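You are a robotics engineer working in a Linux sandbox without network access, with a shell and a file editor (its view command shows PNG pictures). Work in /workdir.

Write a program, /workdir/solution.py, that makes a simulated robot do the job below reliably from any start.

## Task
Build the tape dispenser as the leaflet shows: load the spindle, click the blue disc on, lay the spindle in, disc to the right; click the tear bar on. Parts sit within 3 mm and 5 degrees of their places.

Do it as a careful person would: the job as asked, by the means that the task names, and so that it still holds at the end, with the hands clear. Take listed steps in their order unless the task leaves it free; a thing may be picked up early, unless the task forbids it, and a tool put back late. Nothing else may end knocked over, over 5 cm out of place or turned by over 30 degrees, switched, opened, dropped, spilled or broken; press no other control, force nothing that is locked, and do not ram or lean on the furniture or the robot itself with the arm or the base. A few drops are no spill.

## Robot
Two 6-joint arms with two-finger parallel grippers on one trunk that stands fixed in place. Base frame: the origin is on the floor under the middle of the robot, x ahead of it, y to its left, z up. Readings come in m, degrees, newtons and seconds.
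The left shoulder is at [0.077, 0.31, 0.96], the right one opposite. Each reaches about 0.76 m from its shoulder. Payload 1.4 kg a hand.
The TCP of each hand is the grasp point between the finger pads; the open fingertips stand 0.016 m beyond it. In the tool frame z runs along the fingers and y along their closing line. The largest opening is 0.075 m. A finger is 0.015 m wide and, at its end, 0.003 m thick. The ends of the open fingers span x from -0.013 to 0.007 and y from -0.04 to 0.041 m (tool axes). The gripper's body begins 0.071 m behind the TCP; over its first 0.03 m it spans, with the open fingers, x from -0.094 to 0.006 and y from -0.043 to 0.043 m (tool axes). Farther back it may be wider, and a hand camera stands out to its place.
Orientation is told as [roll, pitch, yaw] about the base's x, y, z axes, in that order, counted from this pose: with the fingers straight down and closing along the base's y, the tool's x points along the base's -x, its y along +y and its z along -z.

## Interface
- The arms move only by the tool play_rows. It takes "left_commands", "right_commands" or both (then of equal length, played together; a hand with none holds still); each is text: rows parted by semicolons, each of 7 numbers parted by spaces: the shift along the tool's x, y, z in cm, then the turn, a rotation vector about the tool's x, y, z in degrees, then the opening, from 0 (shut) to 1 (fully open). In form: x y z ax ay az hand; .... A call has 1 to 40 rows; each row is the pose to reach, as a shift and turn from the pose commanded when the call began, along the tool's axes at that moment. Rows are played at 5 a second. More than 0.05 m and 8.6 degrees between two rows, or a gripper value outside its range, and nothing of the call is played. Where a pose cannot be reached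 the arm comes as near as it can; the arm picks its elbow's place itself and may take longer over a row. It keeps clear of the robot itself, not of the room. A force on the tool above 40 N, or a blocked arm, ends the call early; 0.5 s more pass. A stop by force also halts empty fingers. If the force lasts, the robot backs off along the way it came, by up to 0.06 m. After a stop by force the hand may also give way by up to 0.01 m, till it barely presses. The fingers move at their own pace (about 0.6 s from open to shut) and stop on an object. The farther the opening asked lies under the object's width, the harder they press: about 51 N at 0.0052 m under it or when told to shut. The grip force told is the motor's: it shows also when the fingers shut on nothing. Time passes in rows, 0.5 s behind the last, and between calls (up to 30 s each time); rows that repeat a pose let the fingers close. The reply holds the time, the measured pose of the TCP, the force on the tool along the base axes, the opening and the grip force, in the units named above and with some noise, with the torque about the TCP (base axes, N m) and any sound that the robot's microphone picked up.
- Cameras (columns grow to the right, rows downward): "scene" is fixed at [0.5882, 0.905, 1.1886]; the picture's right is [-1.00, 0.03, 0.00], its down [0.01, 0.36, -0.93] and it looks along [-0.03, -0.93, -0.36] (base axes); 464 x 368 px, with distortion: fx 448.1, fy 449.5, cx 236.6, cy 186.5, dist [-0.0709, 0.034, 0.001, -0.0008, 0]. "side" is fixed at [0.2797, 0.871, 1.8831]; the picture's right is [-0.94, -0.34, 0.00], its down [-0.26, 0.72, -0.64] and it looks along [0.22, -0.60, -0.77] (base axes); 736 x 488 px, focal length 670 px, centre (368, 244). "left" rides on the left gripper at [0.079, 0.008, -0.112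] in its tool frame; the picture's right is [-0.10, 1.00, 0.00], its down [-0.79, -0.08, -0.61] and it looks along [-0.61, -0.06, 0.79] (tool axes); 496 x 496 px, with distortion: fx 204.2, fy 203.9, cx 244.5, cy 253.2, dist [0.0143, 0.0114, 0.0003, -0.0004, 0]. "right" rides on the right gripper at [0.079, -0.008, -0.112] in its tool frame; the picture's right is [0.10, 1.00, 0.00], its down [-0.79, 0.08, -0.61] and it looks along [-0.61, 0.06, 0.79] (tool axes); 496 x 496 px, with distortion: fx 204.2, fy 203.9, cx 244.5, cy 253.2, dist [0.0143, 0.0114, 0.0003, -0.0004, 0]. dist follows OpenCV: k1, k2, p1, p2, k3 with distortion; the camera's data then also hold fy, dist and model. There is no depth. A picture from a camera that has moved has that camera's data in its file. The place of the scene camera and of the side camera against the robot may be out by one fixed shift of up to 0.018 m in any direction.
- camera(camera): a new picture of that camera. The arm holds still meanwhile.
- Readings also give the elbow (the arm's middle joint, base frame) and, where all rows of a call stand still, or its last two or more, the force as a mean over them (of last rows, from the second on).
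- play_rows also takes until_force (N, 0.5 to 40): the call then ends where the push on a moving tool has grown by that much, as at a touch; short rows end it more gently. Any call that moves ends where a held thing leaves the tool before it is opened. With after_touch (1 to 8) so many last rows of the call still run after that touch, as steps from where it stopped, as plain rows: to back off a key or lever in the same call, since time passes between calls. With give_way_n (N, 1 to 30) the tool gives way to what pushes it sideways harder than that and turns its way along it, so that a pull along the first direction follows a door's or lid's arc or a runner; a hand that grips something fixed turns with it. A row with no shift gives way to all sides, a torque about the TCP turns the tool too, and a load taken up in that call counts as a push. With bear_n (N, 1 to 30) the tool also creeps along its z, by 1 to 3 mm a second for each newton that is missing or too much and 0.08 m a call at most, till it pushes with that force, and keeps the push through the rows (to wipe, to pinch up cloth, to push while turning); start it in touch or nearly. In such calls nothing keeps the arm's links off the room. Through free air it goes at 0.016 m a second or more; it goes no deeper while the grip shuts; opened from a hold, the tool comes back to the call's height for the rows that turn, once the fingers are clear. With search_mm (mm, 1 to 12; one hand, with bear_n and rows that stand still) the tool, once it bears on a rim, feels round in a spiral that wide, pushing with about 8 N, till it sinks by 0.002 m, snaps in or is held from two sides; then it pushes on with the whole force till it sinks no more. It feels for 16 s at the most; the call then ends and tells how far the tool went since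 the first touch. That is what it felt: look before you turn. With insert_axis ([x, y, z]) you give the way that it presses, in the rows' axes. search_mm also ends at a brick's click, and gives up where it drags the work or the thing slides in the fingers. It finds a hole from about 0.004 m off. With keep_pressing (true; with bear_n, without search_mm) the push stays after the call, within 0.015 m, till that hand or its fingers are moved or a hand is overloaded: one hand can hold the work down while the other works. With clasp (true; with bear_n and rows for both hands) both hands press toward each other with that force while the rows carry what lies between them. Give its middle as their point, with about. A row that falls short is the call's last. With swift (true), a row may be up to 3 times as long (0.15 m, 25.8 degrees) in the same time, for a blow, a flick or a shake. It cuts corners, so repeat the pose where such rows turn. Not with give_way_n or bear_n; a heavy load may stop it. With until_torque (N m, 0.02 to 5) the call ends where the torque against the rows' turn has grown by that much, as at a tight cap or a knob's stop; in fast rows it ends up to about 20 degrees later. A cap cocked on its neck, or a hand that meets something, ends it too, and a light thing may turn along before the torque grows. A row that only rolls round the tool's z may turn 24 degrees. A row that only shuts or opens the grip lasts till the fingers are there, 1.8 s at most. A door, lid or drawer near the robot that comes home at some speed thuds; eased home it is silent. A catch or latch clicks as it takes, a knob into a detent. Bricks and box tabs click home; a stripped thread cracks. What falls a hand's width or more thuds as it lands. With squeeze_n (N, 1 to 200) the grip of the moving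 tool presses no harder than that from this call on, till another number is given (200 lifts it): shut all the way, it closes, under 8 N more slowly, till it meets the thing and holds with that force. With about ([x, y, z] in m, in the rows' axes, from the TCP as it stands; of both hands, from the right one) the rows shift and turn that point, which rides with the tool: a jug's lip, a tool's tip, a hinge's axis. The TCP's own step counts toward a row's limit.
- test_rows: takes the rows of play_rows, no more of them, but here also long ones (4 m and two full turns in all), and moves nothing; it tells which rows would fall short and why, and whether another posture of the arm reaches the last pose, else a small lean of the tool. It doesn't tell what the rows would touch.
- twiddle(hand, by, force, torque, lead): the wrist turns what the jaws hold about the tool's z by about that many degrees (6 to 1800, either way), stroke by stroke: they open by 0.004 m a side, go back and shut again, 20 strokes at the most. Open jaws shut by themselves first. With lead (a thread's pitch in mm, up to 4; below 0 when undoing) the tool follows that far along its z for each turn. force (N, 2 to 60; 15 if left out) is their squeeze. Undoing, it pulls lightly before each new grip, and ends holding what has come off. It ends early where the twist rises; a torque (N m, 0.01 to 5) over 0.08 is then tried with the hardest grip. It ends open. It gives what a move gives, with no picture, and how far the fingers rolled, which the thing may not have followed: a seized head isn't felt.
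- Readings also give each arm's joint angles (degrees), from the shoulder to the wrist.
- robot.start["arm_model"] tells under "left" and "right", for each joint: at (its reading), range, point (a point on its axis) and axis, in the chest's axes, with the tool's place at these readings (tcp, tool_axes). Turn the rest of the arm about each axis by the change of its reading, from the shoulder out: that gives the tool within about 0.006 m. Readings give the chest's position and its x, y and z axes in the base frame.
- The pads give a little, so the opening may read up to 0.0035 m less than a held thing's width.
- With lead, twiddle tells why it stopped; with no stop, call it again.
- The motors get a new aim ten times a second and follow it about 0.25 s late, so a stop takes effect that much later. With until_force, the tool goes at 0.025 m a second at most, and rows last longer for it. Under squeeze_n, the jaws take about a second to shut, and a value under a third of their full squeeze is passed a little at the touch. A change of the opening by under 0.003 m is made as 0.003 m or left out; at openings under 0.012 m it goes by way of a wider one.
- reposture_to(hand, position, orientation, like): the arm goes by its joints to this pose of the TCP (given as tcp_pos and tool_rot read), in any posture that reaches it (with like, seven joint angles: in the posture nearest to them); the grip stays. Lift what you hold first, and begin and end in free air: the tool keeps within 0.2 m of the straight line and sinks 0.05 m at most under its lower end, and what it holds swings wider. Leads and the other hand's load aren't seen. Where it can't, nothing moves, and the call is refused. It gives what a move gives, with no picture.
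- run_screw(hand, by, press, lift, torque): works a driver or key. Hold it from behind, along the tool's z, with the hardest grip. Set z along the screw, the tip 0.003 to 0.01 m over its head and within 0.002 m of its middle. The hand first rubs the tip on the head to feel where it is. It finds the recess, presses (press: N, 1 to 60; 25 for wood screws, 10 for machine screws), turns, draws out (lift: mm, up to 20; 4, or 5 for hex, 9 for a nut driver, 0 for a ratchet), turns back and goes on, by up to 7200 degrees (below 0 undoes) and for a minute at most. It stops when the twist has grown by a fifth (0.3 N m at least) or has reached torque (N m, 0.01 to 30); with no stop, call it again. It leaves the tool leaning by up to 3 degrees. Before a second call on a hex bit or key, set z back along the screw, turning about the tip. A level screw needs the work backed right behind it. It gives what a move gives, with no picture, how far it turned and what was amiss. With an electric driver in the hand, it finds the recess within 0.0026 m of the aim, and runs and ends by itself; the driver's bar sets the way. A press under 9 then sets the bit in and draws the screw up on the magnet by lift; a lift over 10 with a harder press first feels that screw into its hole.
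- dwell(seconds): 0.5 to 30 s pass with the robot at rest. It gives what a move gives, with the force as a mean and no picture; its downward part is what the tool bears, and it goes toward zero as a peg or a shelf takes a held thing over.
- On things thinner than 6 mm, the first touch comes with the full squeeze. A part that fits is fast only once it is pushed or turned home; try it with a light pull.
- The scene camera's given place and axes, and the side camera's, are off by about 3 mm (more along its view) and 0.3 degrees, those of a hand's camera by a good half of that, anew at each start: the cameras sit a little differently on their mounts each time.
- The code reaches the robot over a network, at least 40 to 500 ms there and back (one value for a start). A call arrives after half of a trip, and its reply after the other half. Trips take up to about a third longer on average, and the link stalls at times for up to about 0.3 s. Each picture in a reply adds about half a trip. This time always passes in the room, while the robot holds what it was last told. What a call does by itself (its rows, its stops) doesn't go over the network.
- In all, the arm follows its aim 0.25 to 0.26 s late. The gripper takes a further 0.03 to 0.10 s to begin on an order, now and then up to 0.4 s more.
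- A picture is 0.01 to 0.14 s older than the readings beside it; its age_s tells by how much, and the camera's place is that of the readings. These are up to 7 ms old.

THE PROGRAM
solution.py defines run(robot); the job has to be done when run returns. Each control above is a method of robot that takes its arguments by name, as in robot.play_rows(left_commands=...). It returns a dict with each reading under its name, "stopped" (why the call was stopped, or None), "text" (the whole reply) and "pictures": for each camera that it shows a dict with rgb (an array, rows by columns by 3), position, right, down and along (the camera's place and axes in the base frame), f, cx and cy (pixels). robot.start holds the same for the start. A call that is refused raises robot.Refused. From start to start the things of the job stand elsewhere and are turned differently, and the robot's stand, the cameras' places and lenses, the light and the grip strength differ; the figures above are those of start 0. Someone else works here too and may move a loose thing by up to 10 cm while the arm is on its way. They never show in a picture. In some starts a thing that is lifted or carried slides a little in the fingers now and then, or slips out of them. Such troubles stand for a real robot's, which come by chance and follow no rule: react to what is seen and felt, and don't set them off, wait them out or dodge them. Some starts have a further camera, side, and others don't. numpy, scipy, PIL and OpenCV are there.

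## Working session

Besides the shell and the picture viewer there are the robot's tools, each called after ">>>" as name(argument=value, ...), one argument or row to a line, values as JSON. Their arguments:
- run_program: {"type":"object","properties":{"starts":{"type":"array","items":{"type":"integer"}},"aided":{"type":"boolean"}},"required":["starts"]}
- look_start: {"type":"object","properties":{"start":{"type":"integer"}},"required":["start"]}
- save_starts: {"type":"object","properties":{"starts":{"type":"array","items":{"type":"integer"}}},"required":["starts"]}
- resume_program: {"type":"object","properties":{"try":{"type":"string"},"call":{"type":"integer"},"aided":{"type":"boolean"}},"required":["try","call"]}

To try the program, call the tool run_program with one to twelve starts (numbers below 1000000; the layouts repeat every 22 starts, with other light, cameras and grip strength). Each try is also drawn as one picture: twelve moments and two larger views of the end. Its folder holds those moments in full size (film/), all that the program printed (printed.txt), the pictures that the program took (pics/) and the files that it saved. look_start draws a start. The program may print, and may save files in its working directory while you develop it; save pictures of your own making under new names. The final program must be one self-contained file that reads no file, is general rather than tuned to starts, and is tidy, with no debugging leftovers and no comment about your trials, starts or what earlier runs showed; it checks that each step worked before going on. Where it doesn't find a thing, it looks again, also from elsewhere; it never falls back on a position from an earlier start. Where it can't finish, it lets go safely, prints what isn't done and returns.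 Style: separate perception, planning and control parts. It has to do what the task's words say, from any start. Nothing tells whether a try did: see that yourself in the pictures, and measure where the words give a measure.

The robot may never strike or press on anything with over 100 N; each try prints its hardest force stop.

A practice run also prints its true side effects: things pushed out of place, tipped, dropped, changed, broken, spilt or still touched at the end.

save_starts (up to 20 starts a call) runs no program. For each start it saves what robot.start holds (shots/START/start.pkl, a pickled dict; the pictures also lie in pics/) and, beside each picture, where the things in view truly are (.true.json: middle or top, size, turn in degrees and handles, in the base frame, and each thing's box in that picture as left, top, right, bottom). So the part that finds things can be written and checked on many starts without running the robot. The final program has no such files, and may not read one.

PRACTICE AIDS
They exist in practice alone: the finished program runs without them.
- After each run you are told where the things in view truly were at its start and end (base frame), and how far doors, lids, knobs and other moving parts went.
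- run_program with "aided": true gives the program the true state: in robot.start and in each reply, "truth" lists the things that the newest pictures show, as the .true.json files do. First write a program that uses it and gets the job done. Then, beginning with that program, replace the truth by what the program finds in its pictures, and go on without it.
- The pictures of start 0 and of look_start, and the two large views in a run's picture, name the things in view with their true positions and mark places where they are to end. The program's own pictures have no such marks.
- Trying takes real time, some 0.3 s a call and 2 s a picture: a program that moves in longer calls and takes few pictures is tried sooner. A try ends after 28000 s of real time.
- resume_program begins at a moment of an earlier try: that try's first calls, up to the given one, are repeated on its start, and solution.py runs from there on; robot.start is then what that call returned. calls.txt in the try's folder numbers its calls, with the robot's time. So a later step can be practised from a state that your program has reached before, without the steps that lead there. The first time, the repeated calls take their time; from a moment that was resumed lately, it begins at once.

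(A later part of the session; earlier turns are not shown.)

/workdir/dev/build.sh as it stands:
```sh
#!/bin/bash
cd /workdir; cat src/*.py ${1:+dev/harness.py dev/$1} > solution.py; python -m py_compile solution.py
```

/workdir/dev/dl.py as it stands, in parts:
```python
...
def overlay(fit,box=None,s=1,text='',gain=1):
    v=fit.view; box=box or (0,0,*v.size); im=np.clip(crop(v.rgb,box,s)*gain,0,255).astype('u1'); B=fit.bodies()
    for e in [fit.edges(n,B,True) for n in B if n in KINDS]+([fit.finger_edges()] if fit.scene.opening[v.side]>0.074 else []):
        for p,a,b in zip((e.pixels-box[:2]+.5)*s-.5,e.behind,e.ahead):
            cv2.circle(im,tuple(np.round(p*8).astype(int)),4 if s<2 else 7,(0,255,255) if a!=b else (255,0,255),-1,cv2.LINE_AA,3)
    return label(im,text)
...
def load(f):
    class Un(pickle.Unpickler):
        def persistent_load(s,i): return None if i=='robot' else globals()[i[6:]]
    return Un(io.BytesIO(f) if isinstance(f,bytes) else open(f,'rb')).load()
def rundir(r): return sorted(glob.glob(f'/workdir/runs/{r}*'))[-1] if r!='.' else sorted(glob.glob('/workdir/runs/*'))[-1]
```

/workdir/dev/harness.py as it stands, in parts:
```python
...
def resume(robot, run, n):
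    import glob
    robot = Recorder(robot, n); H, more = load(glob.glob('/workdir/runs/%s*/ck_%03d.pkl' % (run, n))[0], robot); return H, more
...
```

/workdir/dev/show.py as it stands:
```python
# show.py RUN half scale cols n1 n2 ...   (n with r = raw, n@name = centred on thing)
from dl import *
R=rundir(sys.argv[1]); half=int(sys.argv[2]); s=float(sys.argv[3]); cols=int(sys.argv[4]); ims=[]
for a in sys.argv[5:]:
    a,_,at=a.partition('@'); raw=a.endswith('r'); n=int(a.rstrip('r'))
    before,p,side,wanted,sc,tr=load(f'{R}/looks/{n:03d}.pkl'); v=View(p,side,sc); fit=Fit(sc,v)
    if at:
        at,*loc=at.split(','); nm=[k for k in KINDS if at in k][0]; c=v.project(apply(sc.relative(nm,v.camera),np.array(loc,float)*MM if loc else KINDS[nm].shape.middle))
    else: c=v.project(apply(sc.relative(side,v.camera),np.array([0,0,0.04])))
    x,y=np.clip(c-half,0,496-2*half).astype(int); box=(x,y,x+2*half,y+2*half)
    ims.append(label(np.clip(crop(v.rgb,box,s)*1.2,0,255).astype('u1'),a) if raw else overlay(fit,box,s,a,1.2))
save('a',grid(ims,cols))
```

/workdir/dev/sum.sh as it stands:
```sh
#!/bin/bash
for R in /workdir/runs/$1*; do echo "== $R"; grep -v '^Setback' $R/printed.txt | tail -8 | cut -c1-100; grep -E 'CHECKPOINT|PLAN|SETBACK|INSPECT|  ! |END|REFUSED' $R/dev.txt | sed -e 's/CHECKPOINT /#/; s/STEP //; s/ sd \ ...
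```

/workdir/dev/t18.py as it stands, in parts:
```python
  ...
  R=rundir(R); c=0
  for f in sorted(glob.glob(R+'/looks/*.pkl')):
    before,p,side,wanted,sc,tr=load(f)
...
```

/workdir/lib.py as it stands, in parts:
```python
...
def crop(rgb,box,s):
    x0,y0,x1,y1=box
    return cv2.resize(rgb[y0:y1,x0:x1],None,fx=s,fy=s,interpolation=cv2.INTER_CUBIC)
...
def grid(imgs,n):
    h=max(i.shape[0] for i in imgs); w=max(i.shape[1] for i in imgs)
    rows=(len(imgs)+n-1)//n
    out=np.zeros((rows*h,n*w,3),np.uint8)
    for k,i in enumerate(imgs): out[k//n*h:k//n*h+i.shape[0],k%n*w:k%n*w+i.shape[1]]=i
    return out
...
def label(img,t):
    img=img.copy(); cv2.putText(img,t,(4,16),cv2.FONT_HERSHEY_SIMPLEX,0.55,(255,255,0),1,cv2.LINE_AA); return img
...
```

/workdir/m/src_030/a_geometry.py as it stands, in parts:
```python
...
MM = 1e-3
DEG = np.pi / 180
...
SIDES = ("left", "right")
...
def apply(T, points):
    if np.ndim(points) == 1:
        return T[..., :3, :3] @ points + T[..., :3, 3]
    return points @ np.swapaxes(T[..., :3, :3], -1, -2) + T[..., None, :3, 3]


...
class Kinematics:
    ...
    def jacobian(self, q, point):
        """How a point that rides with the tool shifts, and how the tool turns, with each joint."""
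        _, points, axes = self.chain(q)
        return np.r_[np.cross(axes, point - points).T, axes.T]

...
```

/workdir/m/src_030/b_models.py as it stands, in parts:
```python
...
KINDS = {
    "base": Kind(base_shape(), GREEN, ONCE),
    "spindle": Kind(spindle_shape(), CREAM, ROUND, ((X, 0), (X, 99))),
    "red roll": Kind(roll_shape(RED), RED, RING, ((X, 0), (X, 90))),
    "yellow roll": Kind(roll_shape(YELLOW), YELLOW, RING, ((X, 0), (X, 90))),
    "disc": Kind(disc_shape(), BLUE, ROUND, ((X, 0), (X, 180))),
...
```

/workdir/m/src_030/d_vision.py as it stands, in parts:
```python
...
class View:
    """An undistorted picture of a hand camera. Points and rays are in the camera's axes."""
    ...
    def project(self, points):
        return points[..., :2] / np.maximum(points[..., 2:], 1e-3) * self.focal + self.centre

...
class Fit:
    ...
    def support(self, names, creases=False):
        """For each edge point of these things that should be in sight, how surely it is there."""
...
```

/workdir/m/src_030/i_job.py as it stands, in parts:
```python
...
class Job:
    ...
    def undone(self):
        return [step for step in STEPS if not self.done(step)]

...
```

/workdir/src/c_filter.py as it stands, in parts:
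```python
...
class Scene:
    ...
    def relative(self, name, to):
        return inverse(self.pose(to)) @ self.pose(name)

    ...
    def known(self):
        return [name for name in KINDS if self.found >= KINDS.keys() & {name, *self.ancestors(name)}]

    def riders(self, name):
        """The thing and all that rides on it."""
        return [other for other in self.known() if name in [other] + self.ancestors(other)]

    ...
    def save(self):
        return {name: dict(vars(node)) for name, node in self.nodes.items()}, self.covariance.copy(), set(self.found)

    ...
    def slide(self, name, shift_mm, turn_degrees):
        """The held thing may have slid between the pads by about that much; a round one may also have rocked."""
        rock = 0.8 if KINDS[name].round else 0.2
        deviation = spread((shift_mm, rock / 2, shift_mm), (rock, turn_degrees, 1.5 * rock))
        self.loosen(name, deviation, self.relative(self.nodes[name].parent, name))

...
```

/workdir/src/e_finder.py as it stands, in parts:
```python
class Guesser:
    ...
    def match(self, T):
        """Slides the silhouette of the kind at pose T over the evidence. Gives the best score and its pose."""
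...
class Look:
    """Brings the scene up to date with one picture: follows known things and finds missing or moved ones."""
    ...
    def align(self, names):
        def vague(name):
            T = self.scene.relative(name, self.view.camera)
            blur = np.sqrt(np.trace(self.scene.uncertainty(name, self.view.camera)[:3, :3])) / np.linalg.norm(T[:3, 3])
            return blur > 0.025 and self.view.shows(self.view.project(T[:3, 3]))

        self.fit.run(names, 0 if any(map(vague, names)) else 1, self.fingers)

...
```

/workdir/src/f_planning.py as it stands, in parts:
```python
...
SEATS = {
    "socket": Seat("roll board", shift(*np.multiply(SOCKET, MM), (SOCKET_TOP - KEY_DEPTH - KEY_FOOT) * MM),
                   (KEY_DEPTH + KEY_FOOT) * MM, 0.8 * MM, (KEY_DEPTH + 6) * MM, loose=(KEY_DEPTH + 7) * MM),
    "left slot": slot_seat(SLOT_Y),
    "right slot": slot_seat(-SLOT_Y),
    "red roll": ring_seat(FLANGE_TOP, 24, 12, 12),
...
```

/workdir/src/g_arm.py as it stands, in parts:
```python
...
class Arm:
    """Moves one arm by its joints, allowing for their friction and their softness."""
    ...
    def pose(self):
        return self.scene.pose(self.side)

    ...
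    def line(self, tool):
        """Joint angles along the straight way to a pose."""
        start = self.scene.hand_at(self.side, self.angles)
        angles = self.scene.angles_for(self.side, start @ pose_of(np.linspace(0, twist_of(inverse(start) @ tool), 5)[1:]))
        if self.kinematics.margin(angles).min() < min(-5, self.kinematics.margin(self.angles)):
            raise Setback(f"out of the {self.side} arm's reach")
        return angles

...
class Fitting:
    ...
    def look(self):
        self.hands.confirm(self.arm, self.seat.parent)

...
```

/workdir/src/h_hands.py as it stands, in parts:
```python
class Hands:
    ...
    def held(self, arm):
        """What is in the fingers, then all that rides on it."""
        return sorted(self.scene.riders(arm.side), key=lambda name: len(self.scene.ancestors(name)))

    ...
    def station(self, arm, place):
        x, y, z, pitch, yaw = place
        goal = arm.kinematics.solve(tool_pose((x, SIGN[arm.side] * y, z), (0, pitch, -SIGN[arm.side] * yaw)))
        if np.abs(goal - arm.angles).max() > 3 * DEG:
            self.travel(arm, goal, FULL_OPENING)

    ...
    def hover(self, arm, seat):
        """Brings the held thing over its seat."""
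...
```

```bash
cd /workdir; ls runs | tail -3; for s in 57 50 62 47 45 59 61 52; do dev/sum.sh 034_start$s 135 | grep -v "^Setback\|^$\|built" | grep -B0 "==\|SETBACK\|via"; done
```

```text
034_start61
034_start62
034_start63
== /workdir/runs/034_start57
--
#22 left slot #0 | second plate right 5.8 p10w8 via table [400. -35. 0.] | I second plate [-0.1 0. -0.5] 0 | 
#52 left slot #1 | second plate left 1.3 p30w8  | SETBACK the second plate doesn't go in | 
#123 left slot #2 | second plate left 2.6 p30w8  | SETBACK the second plate doesn't go in | 
#178 left slot #3 | second plate left 4.6 p30w8  | SETBACK the second plate doesn't go in | 
#230 left slot #4 | second plate left 6.5 p30w8  | SETBACK the second plate doesn't go in | 
#285 left slot #5 | second plate left 8.5 p30w8  | SETBACK the second plate doesn't go in | 
#347 left slot #6 | second plate left 10.5 p30w8  | SETBACK the second plate doesn't go in | SETBACK the second plate doesn't go in | S
== /workdir/runs/034_start50
--
#259 ridge #0 | tear bar right 12.5 p70w70 via table [375. -335. 0.] | SETBACK the tear bar has moved | 
#266 ridge #1 | tear bar right 16.5 p70w70 via table [375. -335. 0.] | SETBACK the tear bar sticks on its way in | 
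#291 ridge #2 | tear bar right 6.9 p70w70 via table [425. -360. 0.] | SETBACK the tear bar doesn't go in | 
#345 ridge #3 | tear bar right 7.0 p70w70 via table [375. -85. 0.] | SETBACK the tear bar doesn't go in | 
#399 ridge #4 | tear bar right 7.0 p70w70 via table [350. -410. 0.] | SETBACK the tear bar doesn't go in | 
#452 ridge #5 | tear bar right 8.0 p70w70 via table [425. -335. 0.] | SETBACK the tear bar sticks on its way in | 
#472 ridge #6 | tear bar right 6.4 p70w70 via table [350. -460. 0.] | I tear bar [0.3 0.8 0.6] 3 | END | 
== /workdir/runs/034_start62
--
#57 left slot #0 | second plate right 8.0 p55w8  | SETBACK the second plate sticks on its way in | 
#94 left slot #1 | second plate right 6.3 p55w8  | SETBACK the second plate sticks on its way in | 
#119 left slot #2 | second plate right 8.3 p55w8  | SETBACK the second plate sticks on its way in | 
#145 left slot #3 | second plate right 7.4 p55w8 via table [425. 115. 0.] | I second plate [0. 0.1 0.1] 1 | 
--
#202 right slot #0 | first plate right 3.8 p35w8  | SETBACK the first plate sticks on its way in | 
#238 right slot #1 | first plate right 3.5 p35w8  | SETBACK the first plate sticks on its way in | 
#261 right slot #2 | first plate right 5.4 p35w8  | SETBACK the first plate sticks on its way in | 
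== /workdir/runs/034_start47
#22 left slot #0 | second plate right 1.1 p30w8  | SETBACK the second plate sticks on its way in | 
#56 left slot #1 | second plate right 2.2 p30w8  | SETBACK the second plate sticks on its way in | 
--
#136 red roll #0 | red roll left 4.5 p10w10  | SETBACK the red roll has moved | 
== /workdir/runs/034_start45
--
#92 right slot #0 | first plate right 3.3 p50w8  | SETBACK the first plate sticks on its way in | 
#126 right slot #1 | first plate right 3.2 p50w8  | SETBACK the first plate sticks on its way in | 
--
#280 notches #0 | tear bar right 11.5 p0w18 via table [325. -35. 0.] | I tear bar [-0.3 0. -1.6] 1 | 
== /workdir/runs/034_start59
--
#88 right slot #0 | first plate right 0.2 p10w8  | SETBACK the first plate doesn't go in | 
--
#233 red roll #0 | red roll left 4.7 p10w10  |  ! 244 {'stopped': 'stopped in row 6 (left hand): the held thing left the tool | SETBACK
--
#394 ridge #0 | tear bar right 5.9 p40w18  |  ! 407 {'stopped': 'stopped in row 8 (right hand): the held thing left the tool | SETBACK 
--
#411 ridge #2 | tear bar right 7.8 p30w70  | SETBACK the tear bar has moved | 
#416 ridge #3 | tear bar right 15.2 p70w70 via table [400. -460. 0.] | I tear bar [-0.2 0.1 0.5] 5 | 
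== /workdir/runs/034_start61
--
#220 boss #0 | disc right 3.6 p40w42  | SETBACK the disc doesn't go in | 
--
#382 ridge #0 | tear bar right 3.4 p10w18  | SETBACK the tear bar has moved | 
#391 ridge #1 | tear bar right 7.3 p70w70  | SETBACK the tear bar isn't where it was | 
--
#398 ridge #3 | tear bar right 8.4 p80w70  | SETBACK the tear bar has moved | 
#402 ridge #4 | tear bar right 4.2 p10w18  | SETBACK the tear bar has moved | 
#409 ridge #5 | tear bar right 9.6 p80w70  | SETBACK the tear bar has moved | 
== /workdir/runs/034_start52
--
#256 notches #0 | tear bar right 7.7 p70w70  | SETBACK the tear bar doesn't go in | 
```

```bash
cd /workdir; cat > dev/lg.sh <<'E'
#!/bin/bash
# lg.sh RUN from to : compact log lines between call numbers
awk -v a=$2 -v b=$3 '{n=$1; if($1=="CHECKPOINT"||$1=="!")n=$2; if(n+0>0)c=n+0; if(c>=a&&c<=b)print}' /workdir/runs/$1*/dev.txt | sed -E 's/(second|first) plate//; s/tear bar//; s/ look [rl] [0-9.]*s//; s/ +/ /g; s/\[ /[/g; s/true-est/te/' | cut -c1-${4:-110}
E
chmod +x dev/lg.sh; dev/lg.sh 034_start57 52 100
```

```text
 52 66/0.77 te [-5.2 -7.2 -1.2] low 750 tilt 0/0
INSPECT [-0.1 0. -0.5] 0
CHECKPOINT 52 STEP left slot #1 t=154s
PLAN left cost 1.3 pitch 30 w 8 
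 57 90/0.83 te [-5.3 -7. 0.9] low 750 tilt 0/0
 59 98/0.83 te [-5.3 -7.1 1. ] low 750 tilt 0/0
 64 70/0.80 te [-5.5 -8. 2.4] low 750 tilt 1/1
 66 71/0.82 te [-5.1 -8.2 -9.3] low 782 tilt 4/1
 70 base 166/0.88 71/0.85 te [-4.2 -11.2 -8.5] low 792 tilt 5/0
 70 seen off [0.4 -1.9 42.3] rot [-0. -0.3 -0.5] F [-2.3 0.4 1.2]
 73 base 186/0.87 68/0.83 te [-2.5 -10.8 -8.6] low 769 tilt 15/12
 73 seen off [3.5 0. 18.9] rot [0.1 -11.6 0.1] F [-3.1 1. -2.3]
 74 go 12.9 off [9.9 0.7 17.3] rot [-0.2 -12.2 -0.2] F [-8.3 3.3 3.9]
 75 base 187/0.87 68/0.84 te [-3. -11.1 -8.4] low 768 tilt 16/12
 75 seen off [9.7 0.3 18.7] rot [-0.2 -11.6 -0.3] F [-8.3 3.3 3.9]
 76 go 21.7 off [8.9 0.2 21.7] rot [-0.1 -11.6 -0. ] F [5.7 -2.2 -1.9]
 79 base 184/0.86 71/0.84 te [-2. -11.1 -7.5] low 771 tilt 15/11
 79 seen off [4.7 0. 21.1] rot [0.2 -10.6 0.2] F [5.5 -2.5 -2.1]
 80 go 15.1 off [5.1 0. 17.3] rot [-0.2 -11.2 0.1] F [1.6 -1.5 4.8]
 81 base 187/0.87 70/0.79 te [-2.3 -10.3 -8.1] low 767 tilt 16/11
 81 seen off [5.6 -0.1 17.5] rot [-0.2 -11.5 0.2] F [1.6 -1.5 4.8]
 82 go 11.5 off [6.9 0.2 17.2] rot [0. -11.6 -0.2] F [-6. 3.6 4.9]
 83 base 188/0.88 68/0.80 te [-2.3 -10.7 -8.4] low 768 tilt 16/12
 83 seen off [7.2 0.3 17.8] rot [0.1 -11.9 -0.2] F [-6. 3.6 4.9]
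 84 go 20.8 off [4.6 0.5 18.4] rot [0.3 -11. 0.1] F [-3.8 2.2 -1.3]
 86 base 184/0.88 70/0.85 te [-2.3 -10.3 -8.7] low 771 tilt 15/10
 86 seen off [3.4 0. 21.7] rot [0.4 -10.1 0.1] F [-2.4 2.1 -2.5]
 87 go 15.7 off [6.3 -1.2 18.4] rot [-0.1 -11.3 -0.1] F [4.6 -2.3 0.5]
 88 go 12.4 off [6. -0.9 18.4] rot [-0.1 -11.4 -0. ] F [-1.2 0.4 7.9]
 89 base 189/0.86 67/0.82 te [-2.2 -10.9 -8.5] low 767 tilt 16/13
 89 seen off [7.6 -0. 17.7] rot [-0.1 -12.7 0.2] F [-1.2 0.4 7.9]
 90 go 20.7 off [4.6 -0.4 20.8] rot [0. -11.2 0.1] F [-6.5 3.4 0.1]
 92 base 185/0.87 69/0.82 te [-2.3 -10.7 -8.6] low 770 tilt 14/10
 92 seen off [3.3 0.2 20.6] rot [-0.2 -10.2 -0.3] F [-5.6 2.7 0. ]
 93 go 14.6 off [6.8 1.1 19.2] rot [0.1 -11.4 -0. ] F [0. -0.2 8.2]
 94 base 187/0.87 68/0.80 te [-2.4 -10.9 -8.7] low 768 tilt 15/12
 94 seen off [6.9 0.2 18.3] rot [-0.1 -11.6 -0.1] F [0. -0.2 8.2]
 95 go 12.3 off [7.1 -0.3 18.7] rot [0. -12. -0.1] F [-2.8 1.5 8.2]
 96 base 187/0.88 71/0.79 te [-1.7 -11. -7.7] low 768 tilt 16/11
 96 seen off [5.8 0.1 17.5] rot [0.2 -11.3 0. ] F [-2.8 1.5 8.2]
 97 go 20.5 off [3.6 0.4 20.4] rot [-0.3 -10.9 -0.1] F [0.3 -0.7 -2.9]
100 base 184/0.88 70/0.86 te [-2.7 -10.3 -7.8] low 771 tilt 15/11
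100 seen off [4.5 0.2 20.7] rot [0.2 -11. -0.1] F [-5.6 3.3 0.1]
```

```bash
cd /workdir; dev/lg.sh 034_start62 68 118; echo; dev/lg.sh 034_start47 34 56
```

```text
 68 44/0.80 te [-10.6 -20.7 -0.7] low 758 tilt 0/0
 70 85/0.86 te [-10.3 -20.9 -0.1] low 804 tilt 1/1
 74 base 164/0.78 85/0.59 te [-2.7 -22.5 0.4] low 802 tilt 1/1
 74 seen off [0.2 -2.2 41.2] rot [-0.8 0.1 0. ] F [-1. 0.2 1.6]
 77 base 126/0.66 85/0.59 te [-3.2 -23.2 0.4] low 781 tilt 11/12
 77 seen off [5.8 -1. 19.4] rot [-0.3 -11.8 0.2] F [-4.5 -5.1 0.7]
 78 go 13.4 off [6.7 0.4 15.2] rot [0.1 -11.3 0.3] F [-4.5 -4.5 0.9]
 79 go 10.0 off [5.5 0.2 10.6] rot [0. -10.9 0.1] F [-0.9 -1. 1.5]
 80 base 142/0.64 70/0.58 te [-3.1 -22.7 -0.1] low 772 tilt 11/11
 80 seen off [5.8 -0.1 11.1] rot [0.2 -10.7 0. ] F [-0.9 -1. 1.5]
 81 go 10.1 off [1.5 1.9 14.2] rot [1.1 -12.1 -0.8] F [8.6 4.7 -2.9]
 82 go 11.7 off [0.4 2.6 16.8] rot [1.4 -12.4 -0.9] F [8.9 3.2 -2.8]
 83 go 14.3 off [-1.5 3.2 17.9] rot [0.9 -8.1 -0.2] F [-5.8 -5.2 1.5]
 84 go 15.4 off [-4.2 2.7 19.7] rot [0.9 -7.9 -0.1] F [6.1 5.3 -0.1]
 85 go 17.2 off [-3.5 1.7 18.4] rot [0.4 -3.6 -0.3] F [-6.7 -6. 0.7]
 86 go 15.9 off [-4.3 3.1 19.4] rot [0.6 -4. 0.1] F [6.5 5.2 0.9]
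 87 go 16.9 off [-1.7 2.2 18.5] rot [0.5 -0.4 -0.1] F [-5.5 -4.7 0.5]
 88 go 16.0 off [-2.8 2.6 19.5] rot [0.8 -1.2 -0.7] F [7.1 6.1 1. ]
 89 base 132/0.74 85/0.69 te [-3.7 -22.7 0.3] low 780 tilt 1/2
 89 seen off [-1.7 2.2 19.3] rot [0.5 -1.9 -0.6] F [7.1 6.1 1. ]
 90 go 13.3 off [5. 3.9 17.6] rot [0.6 -0.9 -0.1] F [-0.5 0.8 3. ]
 91 go 11.6 off [5.2 3.8 17.9] rot [1. -1. -0.2] F [-2.1 -2.1 0.4]
 92 base 161/0.75 85/0.66 te [-3.1 -23.1 1. ] low 780 tilt 1/1
 92 seen off [4.8 4.4 18.7] rot [1.1 -0.6 -0.4] F [-2.1 -2.1 0.4]
SETBACK the sticks on its way in
CHECKPOINT 94 STEP left slot #1 t=297s
PLAN right cost 6.3 pitch 55 w 8 
 98 base 166/0.79 85/0.61 te [-3.7 -22.6 0.5] low 799 tilt 2/2
 98 seen off [-3.7 -4.1 38.9] rot [-0.8 1.1 0. ] F [7.1 7.4 -1.3]
101 base 104/0.73 85/0.65 te [-3.1 -23. -0.1] low 782 tilt 8/7
101 seen off [4.9 -0.3 21.3] rot [-0.2 -7.3 0.5] F [5.4 5.1 -1.6]
102 go 15.3 off [5. -0.6 14.6] rot [-0.1 -7.6 0.1] F [0.1 -0.1 1.7]
103 base 115/0.66 84/0.64 te [-3.4 -22.6 -0.3] low 777 tilt 8/8
103 seen off [5.8 -0.3 16.2] rot [-0.1 -7.9 0.2] F [0.1 -0.1 1.7]
104 go 12.0 off [5.3 0.4 11.7] rot [0.1 -7.8 -0.1] F [-5.5 -6. 0.6]
105 base 127/0.67 77/0.60 te [-3.3 -22.9 0.6] low 774 tilt 8/8
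105 seen off [5.9 0.4 12.3] rot [0.3 -8.1 -0.3] F [-5.5 -6. 0.6]
106 go 11.3 off [1.4 1.3 15.3] rot [0.9 -8.9 -0.8] F [8.3 5.4 -2.7]
107 go 12.8 off [-2.9 3.6 19.2] rot [1. -8.8 -0.5] F [5.9 4.7 -1. ]
108 go 16.7 off [-3.8 1.9 18.6] rot [0.4 -5.4 -0.1] F [-6.1 -5.8 -0.1]
109 go 16.1 off [-6.6 2.8 19.2] rot [0.5 -5.1 -0.2] F [6.6 5.6 -0.6]
110 go 16.7 off [-3.1 3.8 18.7] rot [0.5 -2.8 -0.1] F [-6.8 -6.3 -0. ]
111 go 16.2 off [-6.1 3.6 19.5] rot [0.6 -2.7 -0. ] F [6.8 6.1 -0.6]
112 go 17.0 off [-2.8 2.1 18.7] rot [0.4 -0.4 -0.2] F [-6.9 -6. -0.3]
113 go 16.2 off [-6.4 3.2 19.3] rot [0.6 -0.3 -0.1] F [3.6 2.8 -1. ]
114 base 135/0.72 85/0.68 te [-3. -22.8 0.7] low 780 tilt 0/0
114 seen off [-5.7 2.7 18.7] rot [0.4 -0.5 0. ] F [3.6 2.8 -1. ]
115 go 12.7 off [3.1 3.5 16.9] rot [0.7 -0.8 0.1] F [-7.2 -6.4 0.9]
116 go 10.9 off [4.1 3.9 17.7] rot [1. -1. 0.] F [2.7 4.7 5.8]
117 base 150/0.74 85/0.66 te [-3.6 -22.1 0.4] low 780 tilt 1/1
117 seen off [3.6 4.5 19.1] rot [1. -1.2 -0.1] F [2.7 4.7 5.8]
SETBACK the sticks on its way in

 34 49/0.89 te [3.6 1. 1.4] low 807 tilt 0/0
 38 base 174/0.84 49/0.89 te [0.2 1.1 1. ] low 801 tilt 1/1
 38 seen off [-0.3 -1.6 39.3] rot [-0.7 0.5 -0.1] F [-0.7 -0.1 1.6]
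 41 base 192/0.85 48/0.87 te [0.6 0.5 1.1] low 784 tilt 11/11
 41 seen off [7.8 0.8 22.4] rot [-0.1 -11.6 0.1] F [-0. -0.8 -0.8]
 42 go 16.4 off [2.8 -0.7 14.2] rot [0.3 -10.8 0. ] F [-1.6 -1.1 1.2]
 43 go 10.0 off [6.3 0.3 12.5] rot [0.4 -11.4 -0.1] F [-1. -2. 1.4]
 44 base 202/0.84 51/0.84 te [-0. -0.5 2.1] low 775 tilt 11/12
 44 seen off [7. 0.2 12.4] rot [0.3 -11.7 -0.2] F [-1. -2. 1.4]
 45 go 11.4 off [1.4 1.2 11.2] rot [0.5 -12.6 -0.5] F [4.9 4.1 -2.4]
 46 go 10.2 off [0.2 1. 14.7] rot [0.3 -8.2 -0.1] F [-1.8 -2.4 0.2]
 47 go 12.4 off [0. 2.1 14.3] rot [0.8 -8.9 -0.4] F [6.8 5.5 -1.4]
 48 go 12.4 off [-0.4 1.2 16.2] rot [0.2 -4.3 -0.2] F [-4.2 -5.2 0.4]
 49 go 13.7 off [-0.7 2.1 16.7] rot [0.4 -4.8 -0.1] F [5. 4. 2.7]
 50 go 14.2 off [-0.5 3.1 17.4] rot [0.5 -1.1 -0.1] F [-4.1 -5.1 0.8]
 51 go 14.9 off [-0.9 3.4 18.4] rot [0.8 -1.5 -0. ] F [2.6 2.6 3.6]
 52 base 190/0.82 52/0.88 te [-0.1 -0.3 1.8] low 780 tilt 1/2
 52 seen off [0.5 2.6 18.5] rot [0.5 -1.9 -0.2] F [2.6 2.6 3.6]
 53 go 12.5 off [3.9 2.7 17.6] rot [0.5 -0.9 0.3] F [-5.6 -5. 1.8]
 54 base 189/0.83 55/0.87 te [0.5 0.3 2.1] low 780 tilt 1/1
 54 seen off [3.1 2.8 18.2] rot [0.5 -0.3 0.3] F [-5.6 -5. 1.8]
SETBACK the sticks on its way in
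CHECKPOINT 56 STEP left slot #1 t=182s
PLAN right cost 2.2 pitch 30 w 8 
```

```bash
cd /workdir/dev; export OMP_NUM_THREADS=1 OPENBLAS_NUM_THREADS=1; rm -f ../v/a.png; python show.py 034_start57 100 2.2 3 64@second,0,0,45 66@second,0,0,45 70@second,0,0,45 64r@second,0,0,45 66r@second,0,0,45 70r@second,0,0,45; cat > q.py <<'E'
from dl import *
import re
for run,n in (('034_start62',80),('034_start47',44),('030_start24',82)):
    sc=load(rundir(run)+'/looks/%03d.pkl'%n)[4]; side=[s for s in SIDES if sc.riders(s)][0]; name=sc.riders(side)[0]
    q=sc.nodes[side+' joints'].angles; B=sc.pose('base')[:3,:3]
    pts=apply(sc.pose(name),np.array([[28,0,0],[-28,0,0]])*MM); p=pts[pts[:,2].argmin()]
    J=sc.kinematics[side].jacobian(q,p); C=J@np.diag(1/Arm.STIFFNESS)@J[:3].T
    d=(C@B[:,0]).reshape(2,3)@B; print(run,'per N along slot: mm',d[0]*1000,'deg',d[1]/DEG,' per N up',((C@Z).reshape(2,3)@B)[0]*1000)
E
python q.py
```

```text
034_start62 per N along slot: mm [2.96 0.25 2.5 ] deg [ 0.42 -0.55 -0.37]  per N up [2.5  2.05 3.68]
034_start47 per N along slot: mm [4.9  1.06 2.43] deg [ 0.29 -0.97 -0.2 ]  per N up [2.42 0.95 1.89]
030_start24 per N along slot: mm [4.34 1.   1.97] deg [ 0.31 -0.82 -0.32]  per N up [1.97 1.21 1.77]
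```

View /workdir/v/a.png

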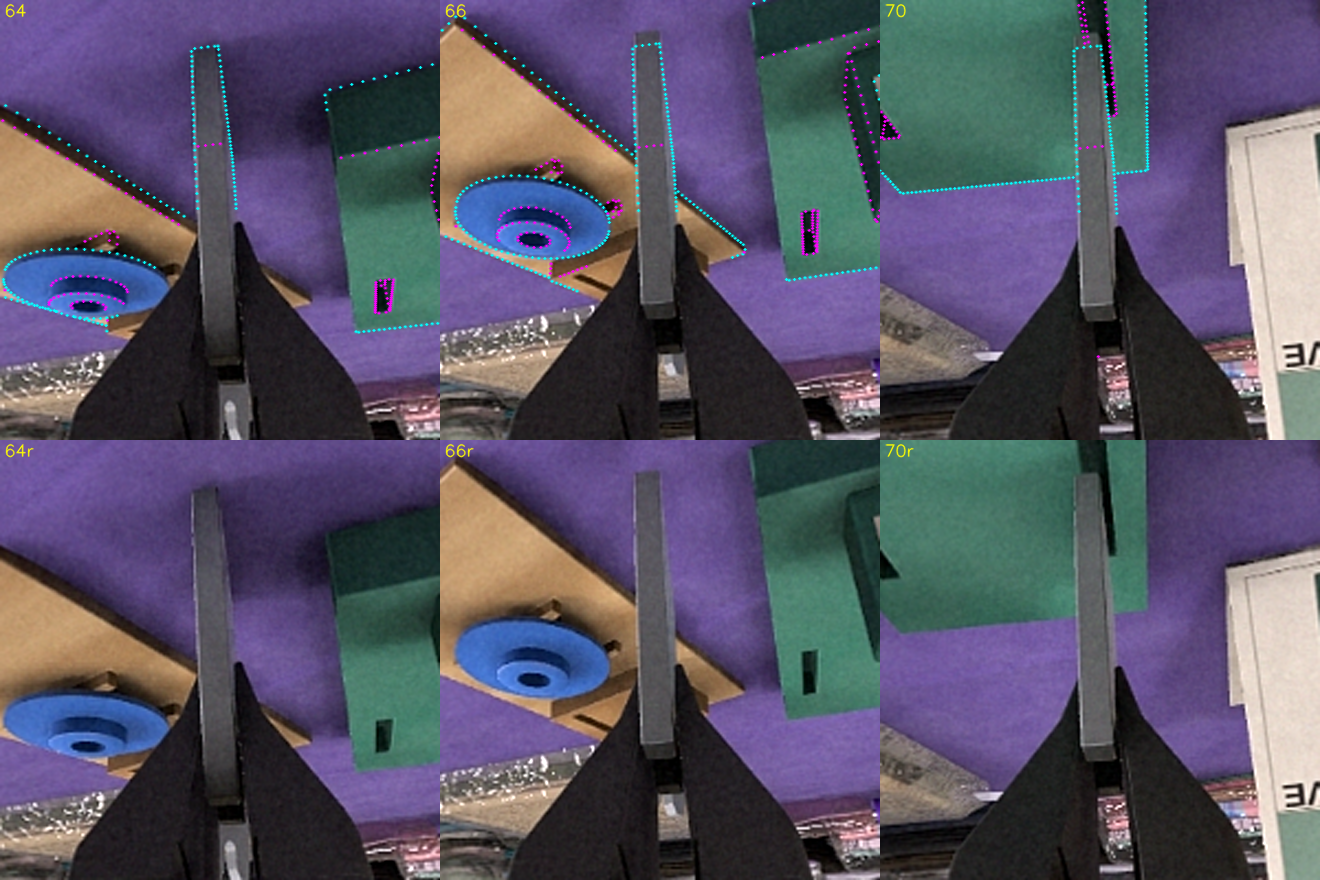

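```bash
cd /workdir/dev; export OMP_NUM_THREADS=1 OPENBLAS_NUM_THREADS=1; rm -f ../v/a.png; cat > q.py <<'E'
from dl import *
import re
seen={}; 
for R in sorted(glob.glob('/workdir/runs/03[04]_*')+glob.glob('/workdir/runs/027_*')):
    L=open(R+'/dev.txt').read().split('\n')
    for i,l in enumerate(L):
        m=re.match(r'PLAN (\w+ plate) (\w+) cost \S+ pitch (\d+) w (\d+)',l)
        if m:
            ns=[int(x.split()[0]) for x in L[i+1:i+9] if ' look ' in x]
            if len(ns)<5: continue
            n=ns[4]
            try: before,p,side,wanted,sc,tr=load(f'{R}/looks/{n:03d}.pkl')
            except Exception: continue
            if sc.nodes[m[1]].parent!=side: continue
            T=sc.relative(side,m[1]); pitch=np.degrees(np.arctan2(T[0,2]*np.sign(T[0,0] or 1),-T[2,2])); key=(int(round(pitch/10)*10),int(T[2,3]*1000//15),m[4])
            seen.setdefault(key,(R,n,m[1]))
ims=[]
for key in sorted(seen)[:24]:
    R,n,name=seen[key]; before,p,side,wanted,sc,tr=load(f'{R}/looks/{n:03d}.pkl'); v=View(p,side,sc); T=sc.relative(name,v.camera)
    c=v.project(apply(sc.relative(side,v.camera),np.zeros(3))); box=(int(c[0])-28,170,int(c[0])+28,470); s=2.2
    im=np.clip(crop(v.rgb,box,s)*1.6,0,255).astype('u1')
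    for k in (-1,1):
      for x,z in ((28,0),(28,38),(20.3,93),(10.5,93)):
        q=v.project(apply(T,np.array([k*x,0,z])*MM)); near=k*(-T[:3,3]@T[:3,:3])[0]>0
        y=int((q[1]-170+.5)*s); cv2.line(im,(0,y),(25,y),(0,255,255) if near else (255,0,255),1)
    ims.append(label(im,'%d %d %s'%key))
print(len(seen)); save('a',grid(ims,12))
E
python q.py
```

```text
11
```

View /workdir/v/a.png

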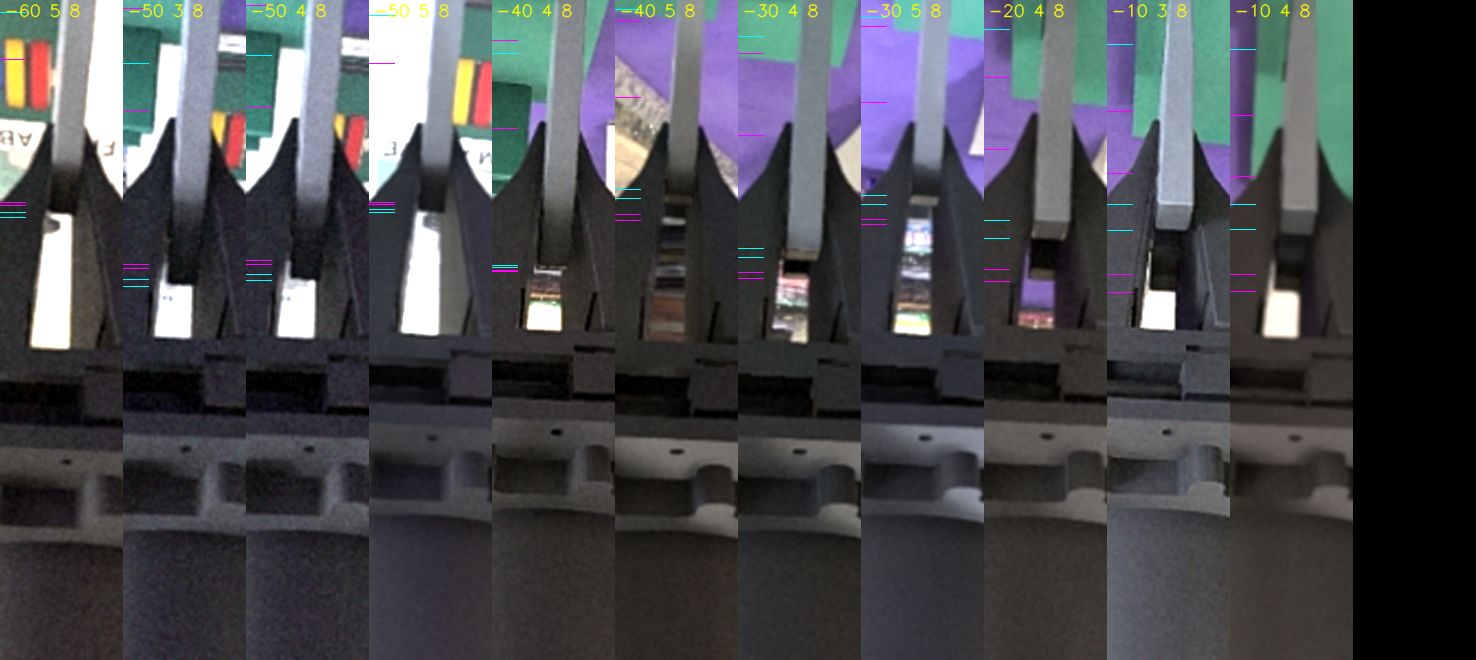

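```bash
cd /workdir; cat > dev/x1.py <<'E'
def run(robot):
    for line in open('/workdir/dev/target.txt'):
        r, n, count = line.split(); n = int(n)
        t = [float(l.split()[1]) for l in open('/workdir/runs/%s/calls.txt' % r) if l.split()[0] == str(n)][0]
        if abs(t - robot.start['time_s']) < 0.3: break
    else: print('no checkpoint', robot.start['time_s']); return
    H, more = resume(robot, r, n); J = more['job']; H.jams = Counter()
    arm = [a for a in H.arms.values() if H.held(a)][0]; other = H.arms[SIDES[arm.side == 'left']]
    f = H.hover(arm, SEATS[J.undone()[0]])
    H.look(other)
    for place in ((0.40, 0.36, 1.0, -20, 65), (0.36, 0.33, 0.98, -35, 60)):
        H.station(other, place); H.look(other)
    H.station(other, H.PARK); H.look(arm)
E
printf '034_start57 123 1\n030_start24 90 1\n030_start43 110 1\n034_start62 94 1\n' > dev/target.txt; dev/build.sh x1.py; dev/lg.sh 034_start45 104 126;  dev/lg.sh 034_start59 98 122
```

```text
104 74/0.88 te [-9.4 0.4 1.4] low 808 tilt 0/1
108 base 255/0.76 75/0.73 te [-4.5 -1.2 1.6] low 800 tilt 0/1
108 seen off [1.2 2.3 37.7] rot [0.3 0.6 -0.1] F [-2.4 -1.6 0.3]
110 base 260/0.69 74/0.65 te [-4.4 -1.6 2.2] low 782 tilt 10/11
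110 seen off [-4.8 0.1 19.6] rot [0.1 11.4 0.4] F [4.7 6.3 -1.5]
111 go 13.6 off [-5.2 -0.7 15.2] rot [-0. 11.2 0. ] F [-3.8 -5.2 0.3]
112 go 10.0 off [-4.8 -0.4 11.4] rot [0.1 11.1 0. ] F [-0.3 -0.1 1.8]
113 base 262/0.66 66/0.61 te [-4.5 -1.1 2.4] low 775 tilt 10/10
113 seen off [-3.3 -0.5 13. ] rot [-0.2 9.8 0. ] F [-0.3 -0.1 1.8]
114 go 12.0 off [-0.2 -0.9 15.3] rot [-0.3 11.7 -0.9] F [6.4 5.5 -2.6]
115 go 13.0 off [1.2 -1.5 17.2] rot [-0.7 12. -0.8] F [8. 4.8 -2.5]
116 go 14.7 off [3.3 -2.6 17.6] rot [-0.4 7.7 -0.5] F [-4.5 -5.8 1.3]
117 go 15.1 off [6.1 -2.4 18.8] rot [-0.3 7.7 -0.2] F [4.7 5.6 -0.3]
118 go 16.3 off [4.4 -1.9 17.9] rot [-0.2 4. 0.1] F [-2.8 -2.3 1.9]
119 go 15.4 off [5.3 -2. 18.6] rot [-0.3 3.8 -0.1] F [1.1 0.3 1.3]
120 go 16.1 off [4. -2.6 18.5] rot [-0.4 0.5 -0.2] F [-5.1 -7. 0.1]
121 go 16.0 off [5.6 -4.1 19.2] rot [-0.7 0.6 -0.2] F [4.1 4. 0. ]
122 base 230/0.72 68/0.76 te [-4.7 -1.4 2.3] low 780 tilt 1/1
122 seen off [5.6 -3.7 18.1] rot [-0.4 1. -0.1] F [4.1 4. 0. ]
123 go 12.1 off [-1.4 -3.3 17.4] rot [-0.6 0.6 -0.1] F [-6.3 -6.1 3.5]
124 base 234/0.70 72/0.74 te [-4.8 -2. 2.5] low 780 tilt 1/1
124 seen off [-0.8 -3.9 18. ] rot [-0.8 0.4 0. ] F [-6.3 -6.1 3.5]
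SETBACK the sticks on its way in
CHECKPOINT 126 STEP right slot #1 t=343s
PLAN right cost 3.2 pitch 50 w 8 
 98 23/0.89 te [-0.9 2. 0.5] low 758 tilt 0/1
100 45/0.90 te [-0.8 1. 0.7] low 806 tilt 0/0
104 base 276/0.80 44/0.87 te [0.7 0.2 -7.2] low 791 tilt 6/1
104 seen off [-1.1 0.5 39.6] rot [0.8 1. 0.1] F [5.5 4.3 -0.8]
107 base 260/0.81 41/0.88 te [2. 0.5 -6.7] low 780 tilt 15/9
107 seen off [4.1 3. 27. ] rot [0.2 9.4 0.3] F [-1.3 -0.6 16.3]
110 base 263/0.81 41/0.88 te [1.8 1.2 -6.6] low 780 tilt 15/10
110 seen off [3.2 2.9 26.6] rot [0.2 10.1 0.5] F [-3. -0.3 22.1]
113 base 285/0.79 46/0.79 te [2.7 1.6 -6.6] low 770 tilt 16/11
113 seen off [-5.2 0.3 16.4] rot [-0.3 11.2 -0.3] F [3.3 3.5 -1.9]
114 go 10.4 off [-5.1 1.1 13.8] rot [0.1 11. -0. ] F [-6.7 -4.9 11.5]
115 base 294/0.78 37/0.88 te [1.5 1.2 -7. ] low 767 tilt 16/13
115 seen off [-7.6 0.4 13. ] rot [-0. 13.6 0.1] F [-6.7 -4.9 11.5]
116 go 10.0 off [-6.9 0.4 14.9] rot [0.3 11.4 0.1] F [-4. -1.3 7.8]
117 base 288/0.80 46/0.90 te [0.6 0.7 -7.3] low 769 tilt 14/12
117 seen off [-7.9 0.4 14.8] rot [0.3 11.8 0.1] F [-4. -1.3 7.8]
118 go 17.8 off [-7.8 -0.1 18.4] rot [0.1 11.6 0. ] F [2.4 2.5 -2.1]
121 base 275/0.78 48/0.90 te [1.3 0.5 -6.8] low 770 tilt 13/10
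121 seen off [-3. 0.2 15.7] rot [-0.2 10.6 -0.4] F [4. 3.5 -0.8]
122 go 10.0 off [-4. 1.8 14.7] rot [0.4 10.7 -0.2] F [-5.3 -3. 11. ]
```

>>> resume_program(
  try="034_start57",
  call=123,
  aided=true,
)

```text
start 57: the program ran to its end; ended at 231 s after 9 calls; force stops 0; side effects: td side1 is still touched; picture: runs/035_start57/film.png
truly, at the start (base frame, m): dispenser base middle [0.528, 0.022, 0.798], turned -109.0 degrees; side plate middle [0.535, -0.142, 0.804], turned -90.0 degrees; side plate middle [0.535, -0.198, 0.804], turned -90.0 degrees; tape spindle middle [0.44, 0.2, 0.827], turned -90.0 degrees; red tape roll middle [0.36, 0.328, 0.768], turned -134.0 degrees; yellow tape roll middle [0.517, 0.352, 0.774], turned 58.0 degrees; spacer ring middle [0.565, 0.2, 0.771], turned -90.0 degrees; blue end disc middle [0.445, -0.17, 0.773], turned -90.0 degrees; tear bar middle [0.347, -0.208, 0.765], turned 168.0 degrees; side plate board middle [0.465, -0.17, 0.762], turned -90.0 degrees; tape roll board middle [0.5, 0.26, 0.772], turned -90.0 degrees
truly, at the end (base frame, m): dispenser base middle [0.528, 0.022, 0.798], turned -109.0 degrees; side plate middle [0.535, -0.142, 0.804], turned -90.0 degrees; side plate middle [0.579, 0.056, 0.84], turned -108.0 degrees; tape spindle middle [0.44, 0.2, 0.827], turned -90.0 degrees; red tape roll middle [0.36, 0.328, 0.768], turned -134.0 degrees; yellow tape roll middle [0.517, 0.352, 0.774], turned 58.0 degrees; spacer ring middle [0.565, 0.2, 0.771], turned -90.0 degrees; blue end disc middle [0.445, -0.17, 0.773], turned -90.0 degrees; tear bar middle [0.347, -0.208, 0.765], turned 168.0 degrees; tape roll board middle [0.5, 0.26, 0.772], turned -90.0 degrees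; side plate board middle [0.465, -0.17, 0.762], turned -90.0 degrees; tape dispenser leaflet middle [0.794, 0.285, 0.883], turned -99.0 degrees
```

>>> resume_program(
  try="030_start24",
  call=90,
  aided=true,
)

```text
start 24: the program ran to its end; ended at 183 s after 9 calls; force stops 0; side effects: td side1 is still touched; picture: runs/036_start24/film.png
truly, at the start (base frame, m): dispenser base middle [0.413, 0.04, 0.798], turned -84.0 degrees; side plate middle [0.45, -0.137, 0.804], turned -93.0 degrees; side plate middle [0.447, -0.193, 0.804], turned -93.0 degrees; tape spindle middle [0.297, 0.199, 0.827], turned -82.0 degrees; red tape roll middle [0.333, 0.387, 0.772], turned -149.0 degrees; yellow tape roll middle [0.464, 0.326, 0.778], turned -89.0 degrees; spacer ring middle [0.466, 0.206, 0.771], turned -89.0 degrees; blue end disc middle [0.359, -0.161, 0.773], turned -93.0 degrees; tear bar middle [0.241, -0.186, 0.759], turned -93.0 degrees; tape roll board middle [0.4, 0.265, 0.772], turned -89.0 degrees; side plate board middle [0.379, -0.162, 0.762], turned -93.0 degrees; tape dispenser leaflet middle [0.712, 0.219, 0.883], turned -87.0 degrees
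truly, at the end (base frame, m): dispenser base middle [0.413, 0.04, 0.798], turned -84.0 degrees; side plate middle [0.45, -0.138, 0.804], turned -93.0 degrees; side plate middle [0.445, 0.09, 0.848], turned -84.0 degrees; tape spindle middle [0.34, 0.204, 0.837], turned -66.0 degrees; red tape roll middle [0.333, 0.387, 0.772], turned -149.0 degrees; yellow tape roll middle [0.464, 0.326, 0.778], turned -89.0 degrees; spacer ring middle [0.466, 0.206, 0.771], turned -89.0 degrees; blue end disc middle [0.359, -0.161, 0.773], turned -93.0 degrees; tear bar middle [0.241, -0.186, 0.759], turned -93.0 degrees; tape roll board middle [0.4, 0.265, 0.772], turned -89.0 degrees; side plate board middle [0.379, -0.162, 0.762], turned -93.0 degrees; tape dispenser leaflet middle [0.712, 0.219, 0.883], turned -87.0 degrees
```

>>> resume_program(
  try="034_start62",
  call=94,
  aided=true,
)

```text
start 62: the program ran to its end; ended at 222 s after 11 calls; force stops 0; side effects: td side1 is still touched; picture: runs/037_start62/film.png
truly, at the start (base frame, m): dispenser base middle [0.567, 0.003, 0.798], turned -96.0 degrees; side plate middle [0.535, -0.142, 0.804], turned -90.0 degrees; side plate middle [0.535, -0.198, 0.804], turned -90.0 degrees; tape spindle middle [0.421, 0.157, 0.827], turned 8.0 degrees; red tape roll middle [0.374, 0.28, 0.771], turned -95.0 degrees; yellow tape roll middle [0.553, 0.406, 0.771], turned 72.0 degrees; spacer ring middle [0.565, 0.2, 0.771], turned -90.0 degrees; blue end disc middle [0.445, -0.17, 0.773], turned -90.0 degrees; tear bar middle [0.369, -0.239, 0.765], turned 106.0 degrees; tape roll board middle [0.5, 0.26, 0.772], turned -90.0 degrees; side plate board middle [0.465, -0.17, 0.762],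 turned -90.0 degrees
truly, at the end (base frame, m): dispenser base middle [0.567, 0.003, 0.798], turned -96.0 degrees; side plate middle [0.535, -0.142, 0.804], turned -90.0 degrees; side plate middle [0.604, 0.044, 0.85], turned -96.0 degrees; tape spindle middle [0.441, 0.2, 0.837], turned 29.0 degrees; red tape roll middle [0.374, 0.28, 0.771], turned -95.0 degrees; yellow tape roll middle [0.553, 0.406, 0.771], turned 72.0 degrees; spacer ring middle [0.565, 0.2, 0.771], turned -90.0 degrees; blue end disc middle [0.445, -0.17, 0.773], turned -90.0 degrees; tear bar middle [0.369, -0.239, 0.765], turned 106.0 degrees; tape dispenser leaflet middle [0.814, 0.146, 0.883], turned -88.0 degrees; tape roll board middle [0.5, 0.26, 0.772], turned -90.0 degrees; side plate board middle [0.465, -0.17, 0.762], turned -90.0 degrees
```

```bash
cd /workdir/dev; export OMP_NUM_THREADS=1 OPENBLAS_NUM_THREADS=1; rm -f ../v/a.png; cat > q.py <<'E'
from dl import *
ims=[]
for run in ('035','036','037'):
    R=rundir(run); fs=sorted(glob.glob(R+'/looks/*.pkl'))
    for f in fs[1:4]:
        before,p,side,wanted,sc,tr=load(f); sc=load(before); holder=SIDES[side=='left']; name=sc.riders(holder)[0]
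        tr=tr['things'] if isinstance(tr,dict) and tr else tr
        def rep(tag):
            T=sc.pose(name); mid=apply(T,KINDS[name].shape.middle); t=min((t for t in tr if t['name']=='side plate'),key=lambda t:np.linalg.norm(t['centre']-mid))
            b=[t for t in tr if t['name']=='dispenser base'][0]; bo=b['centre']-apply(sc.pose('base'),.0485*Z)
            u=sc.pose('base')[:3,0]; print(run,f[-7:-4],tag,((t['centre']-mid-bo)*1000).round(1),'tilt',t['tilt'],'%.1f'%(np.arcsin(T[:3,2]@u)/DEG),end=' | ')
        L=Look(sc,p,side); L.align([n for n in sc.known() if n!=name]); rep('before')
        sc.slide(name,4,4); L.fit.run([name],1); rep('after'); s=L.fit.support([name]); print(len(s),s.mean().round(2))
        v=L.view; c=v.project(apply(sc.relative(name,v.camera),KINDS[name].shape.middle)); h=40; x,y=np.clip(c-h,0,496-2*h).astype(int)
        ims.append(overlay(L.fit,(x,y,x+2*h,y+2*h),5,run+' '+f[-7:-4],1.3))
save('a',grid(ims,3))
E
python q.py
```

```text
035 126 before [ 1.7 -1.  -9.8] tilt 5 -0.5 | 035 126 after [ 1.7 -1.  -9.8] tilt 5 -0.5 | 0 nan
035 128 before [  1.8  -1.  -10.8] tilt 5 -0.5 | 035 128 after [-0.4 -0.3 -1.2] tilt 5 -3.1 | 18 0.6
035 130 before [  1.   -0.7 -10.5] tilt 5 -1.5 | 035 130 after [-1.6  0.2 -2.1] tilt 5 -4.3 | 24 0.45
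036 093 before [-0.2  0.4 -3.6] tilt 4 0.5 | 036 093 after [-0.2  0.4 -3.6] tilt 4 0.5 | 5 0.54
036 095 before [-0.1 -0.7 -3.5] tilt 4 0.3 | 036 095 after [-1.9 -0.8  0.3] tilt 4 -3.6 | 24 0.83
036 097 before [-0.8 -0.7 -3.6] tilt 4 -0.5 | 036 097 after [-1.  -0.7 -1. ] tilt 4 -5.5 | 33 0.79
037 099 before [ 0.2 -0.9 -0.3] tilt 1 0.5 | 037 099 after [ 1.2 -1.   0. ] tilt 1 0.4 | 12 0.35
037 101 before [ 0.2 -0.9  0.7] tilt 1 0.5 | 037 101 after [ 0.7 -1.   0.6] tilt 1 1.3 | 31 0.73
037 103 before [ 0.4 -0.9  0.5] tilt 1 0.9 | 037 103 after [-1.3 -0.8  0.3] tilt 1 0.4 | 18 0.69/workdir/dev/q.py:13: RuntimeWarning: Mean of empty slice.
  sc.slide(name,4,4); L.fit.run([name],1); rep('after'); s=L.fit.support([name]); print(len(s),s.mean().round(2))
numpy/_core/_methods.py:144: RuntimeWarning: invalid value encountered in scalar divide
  ret = ret.dtype.type(ret / rcount)
```

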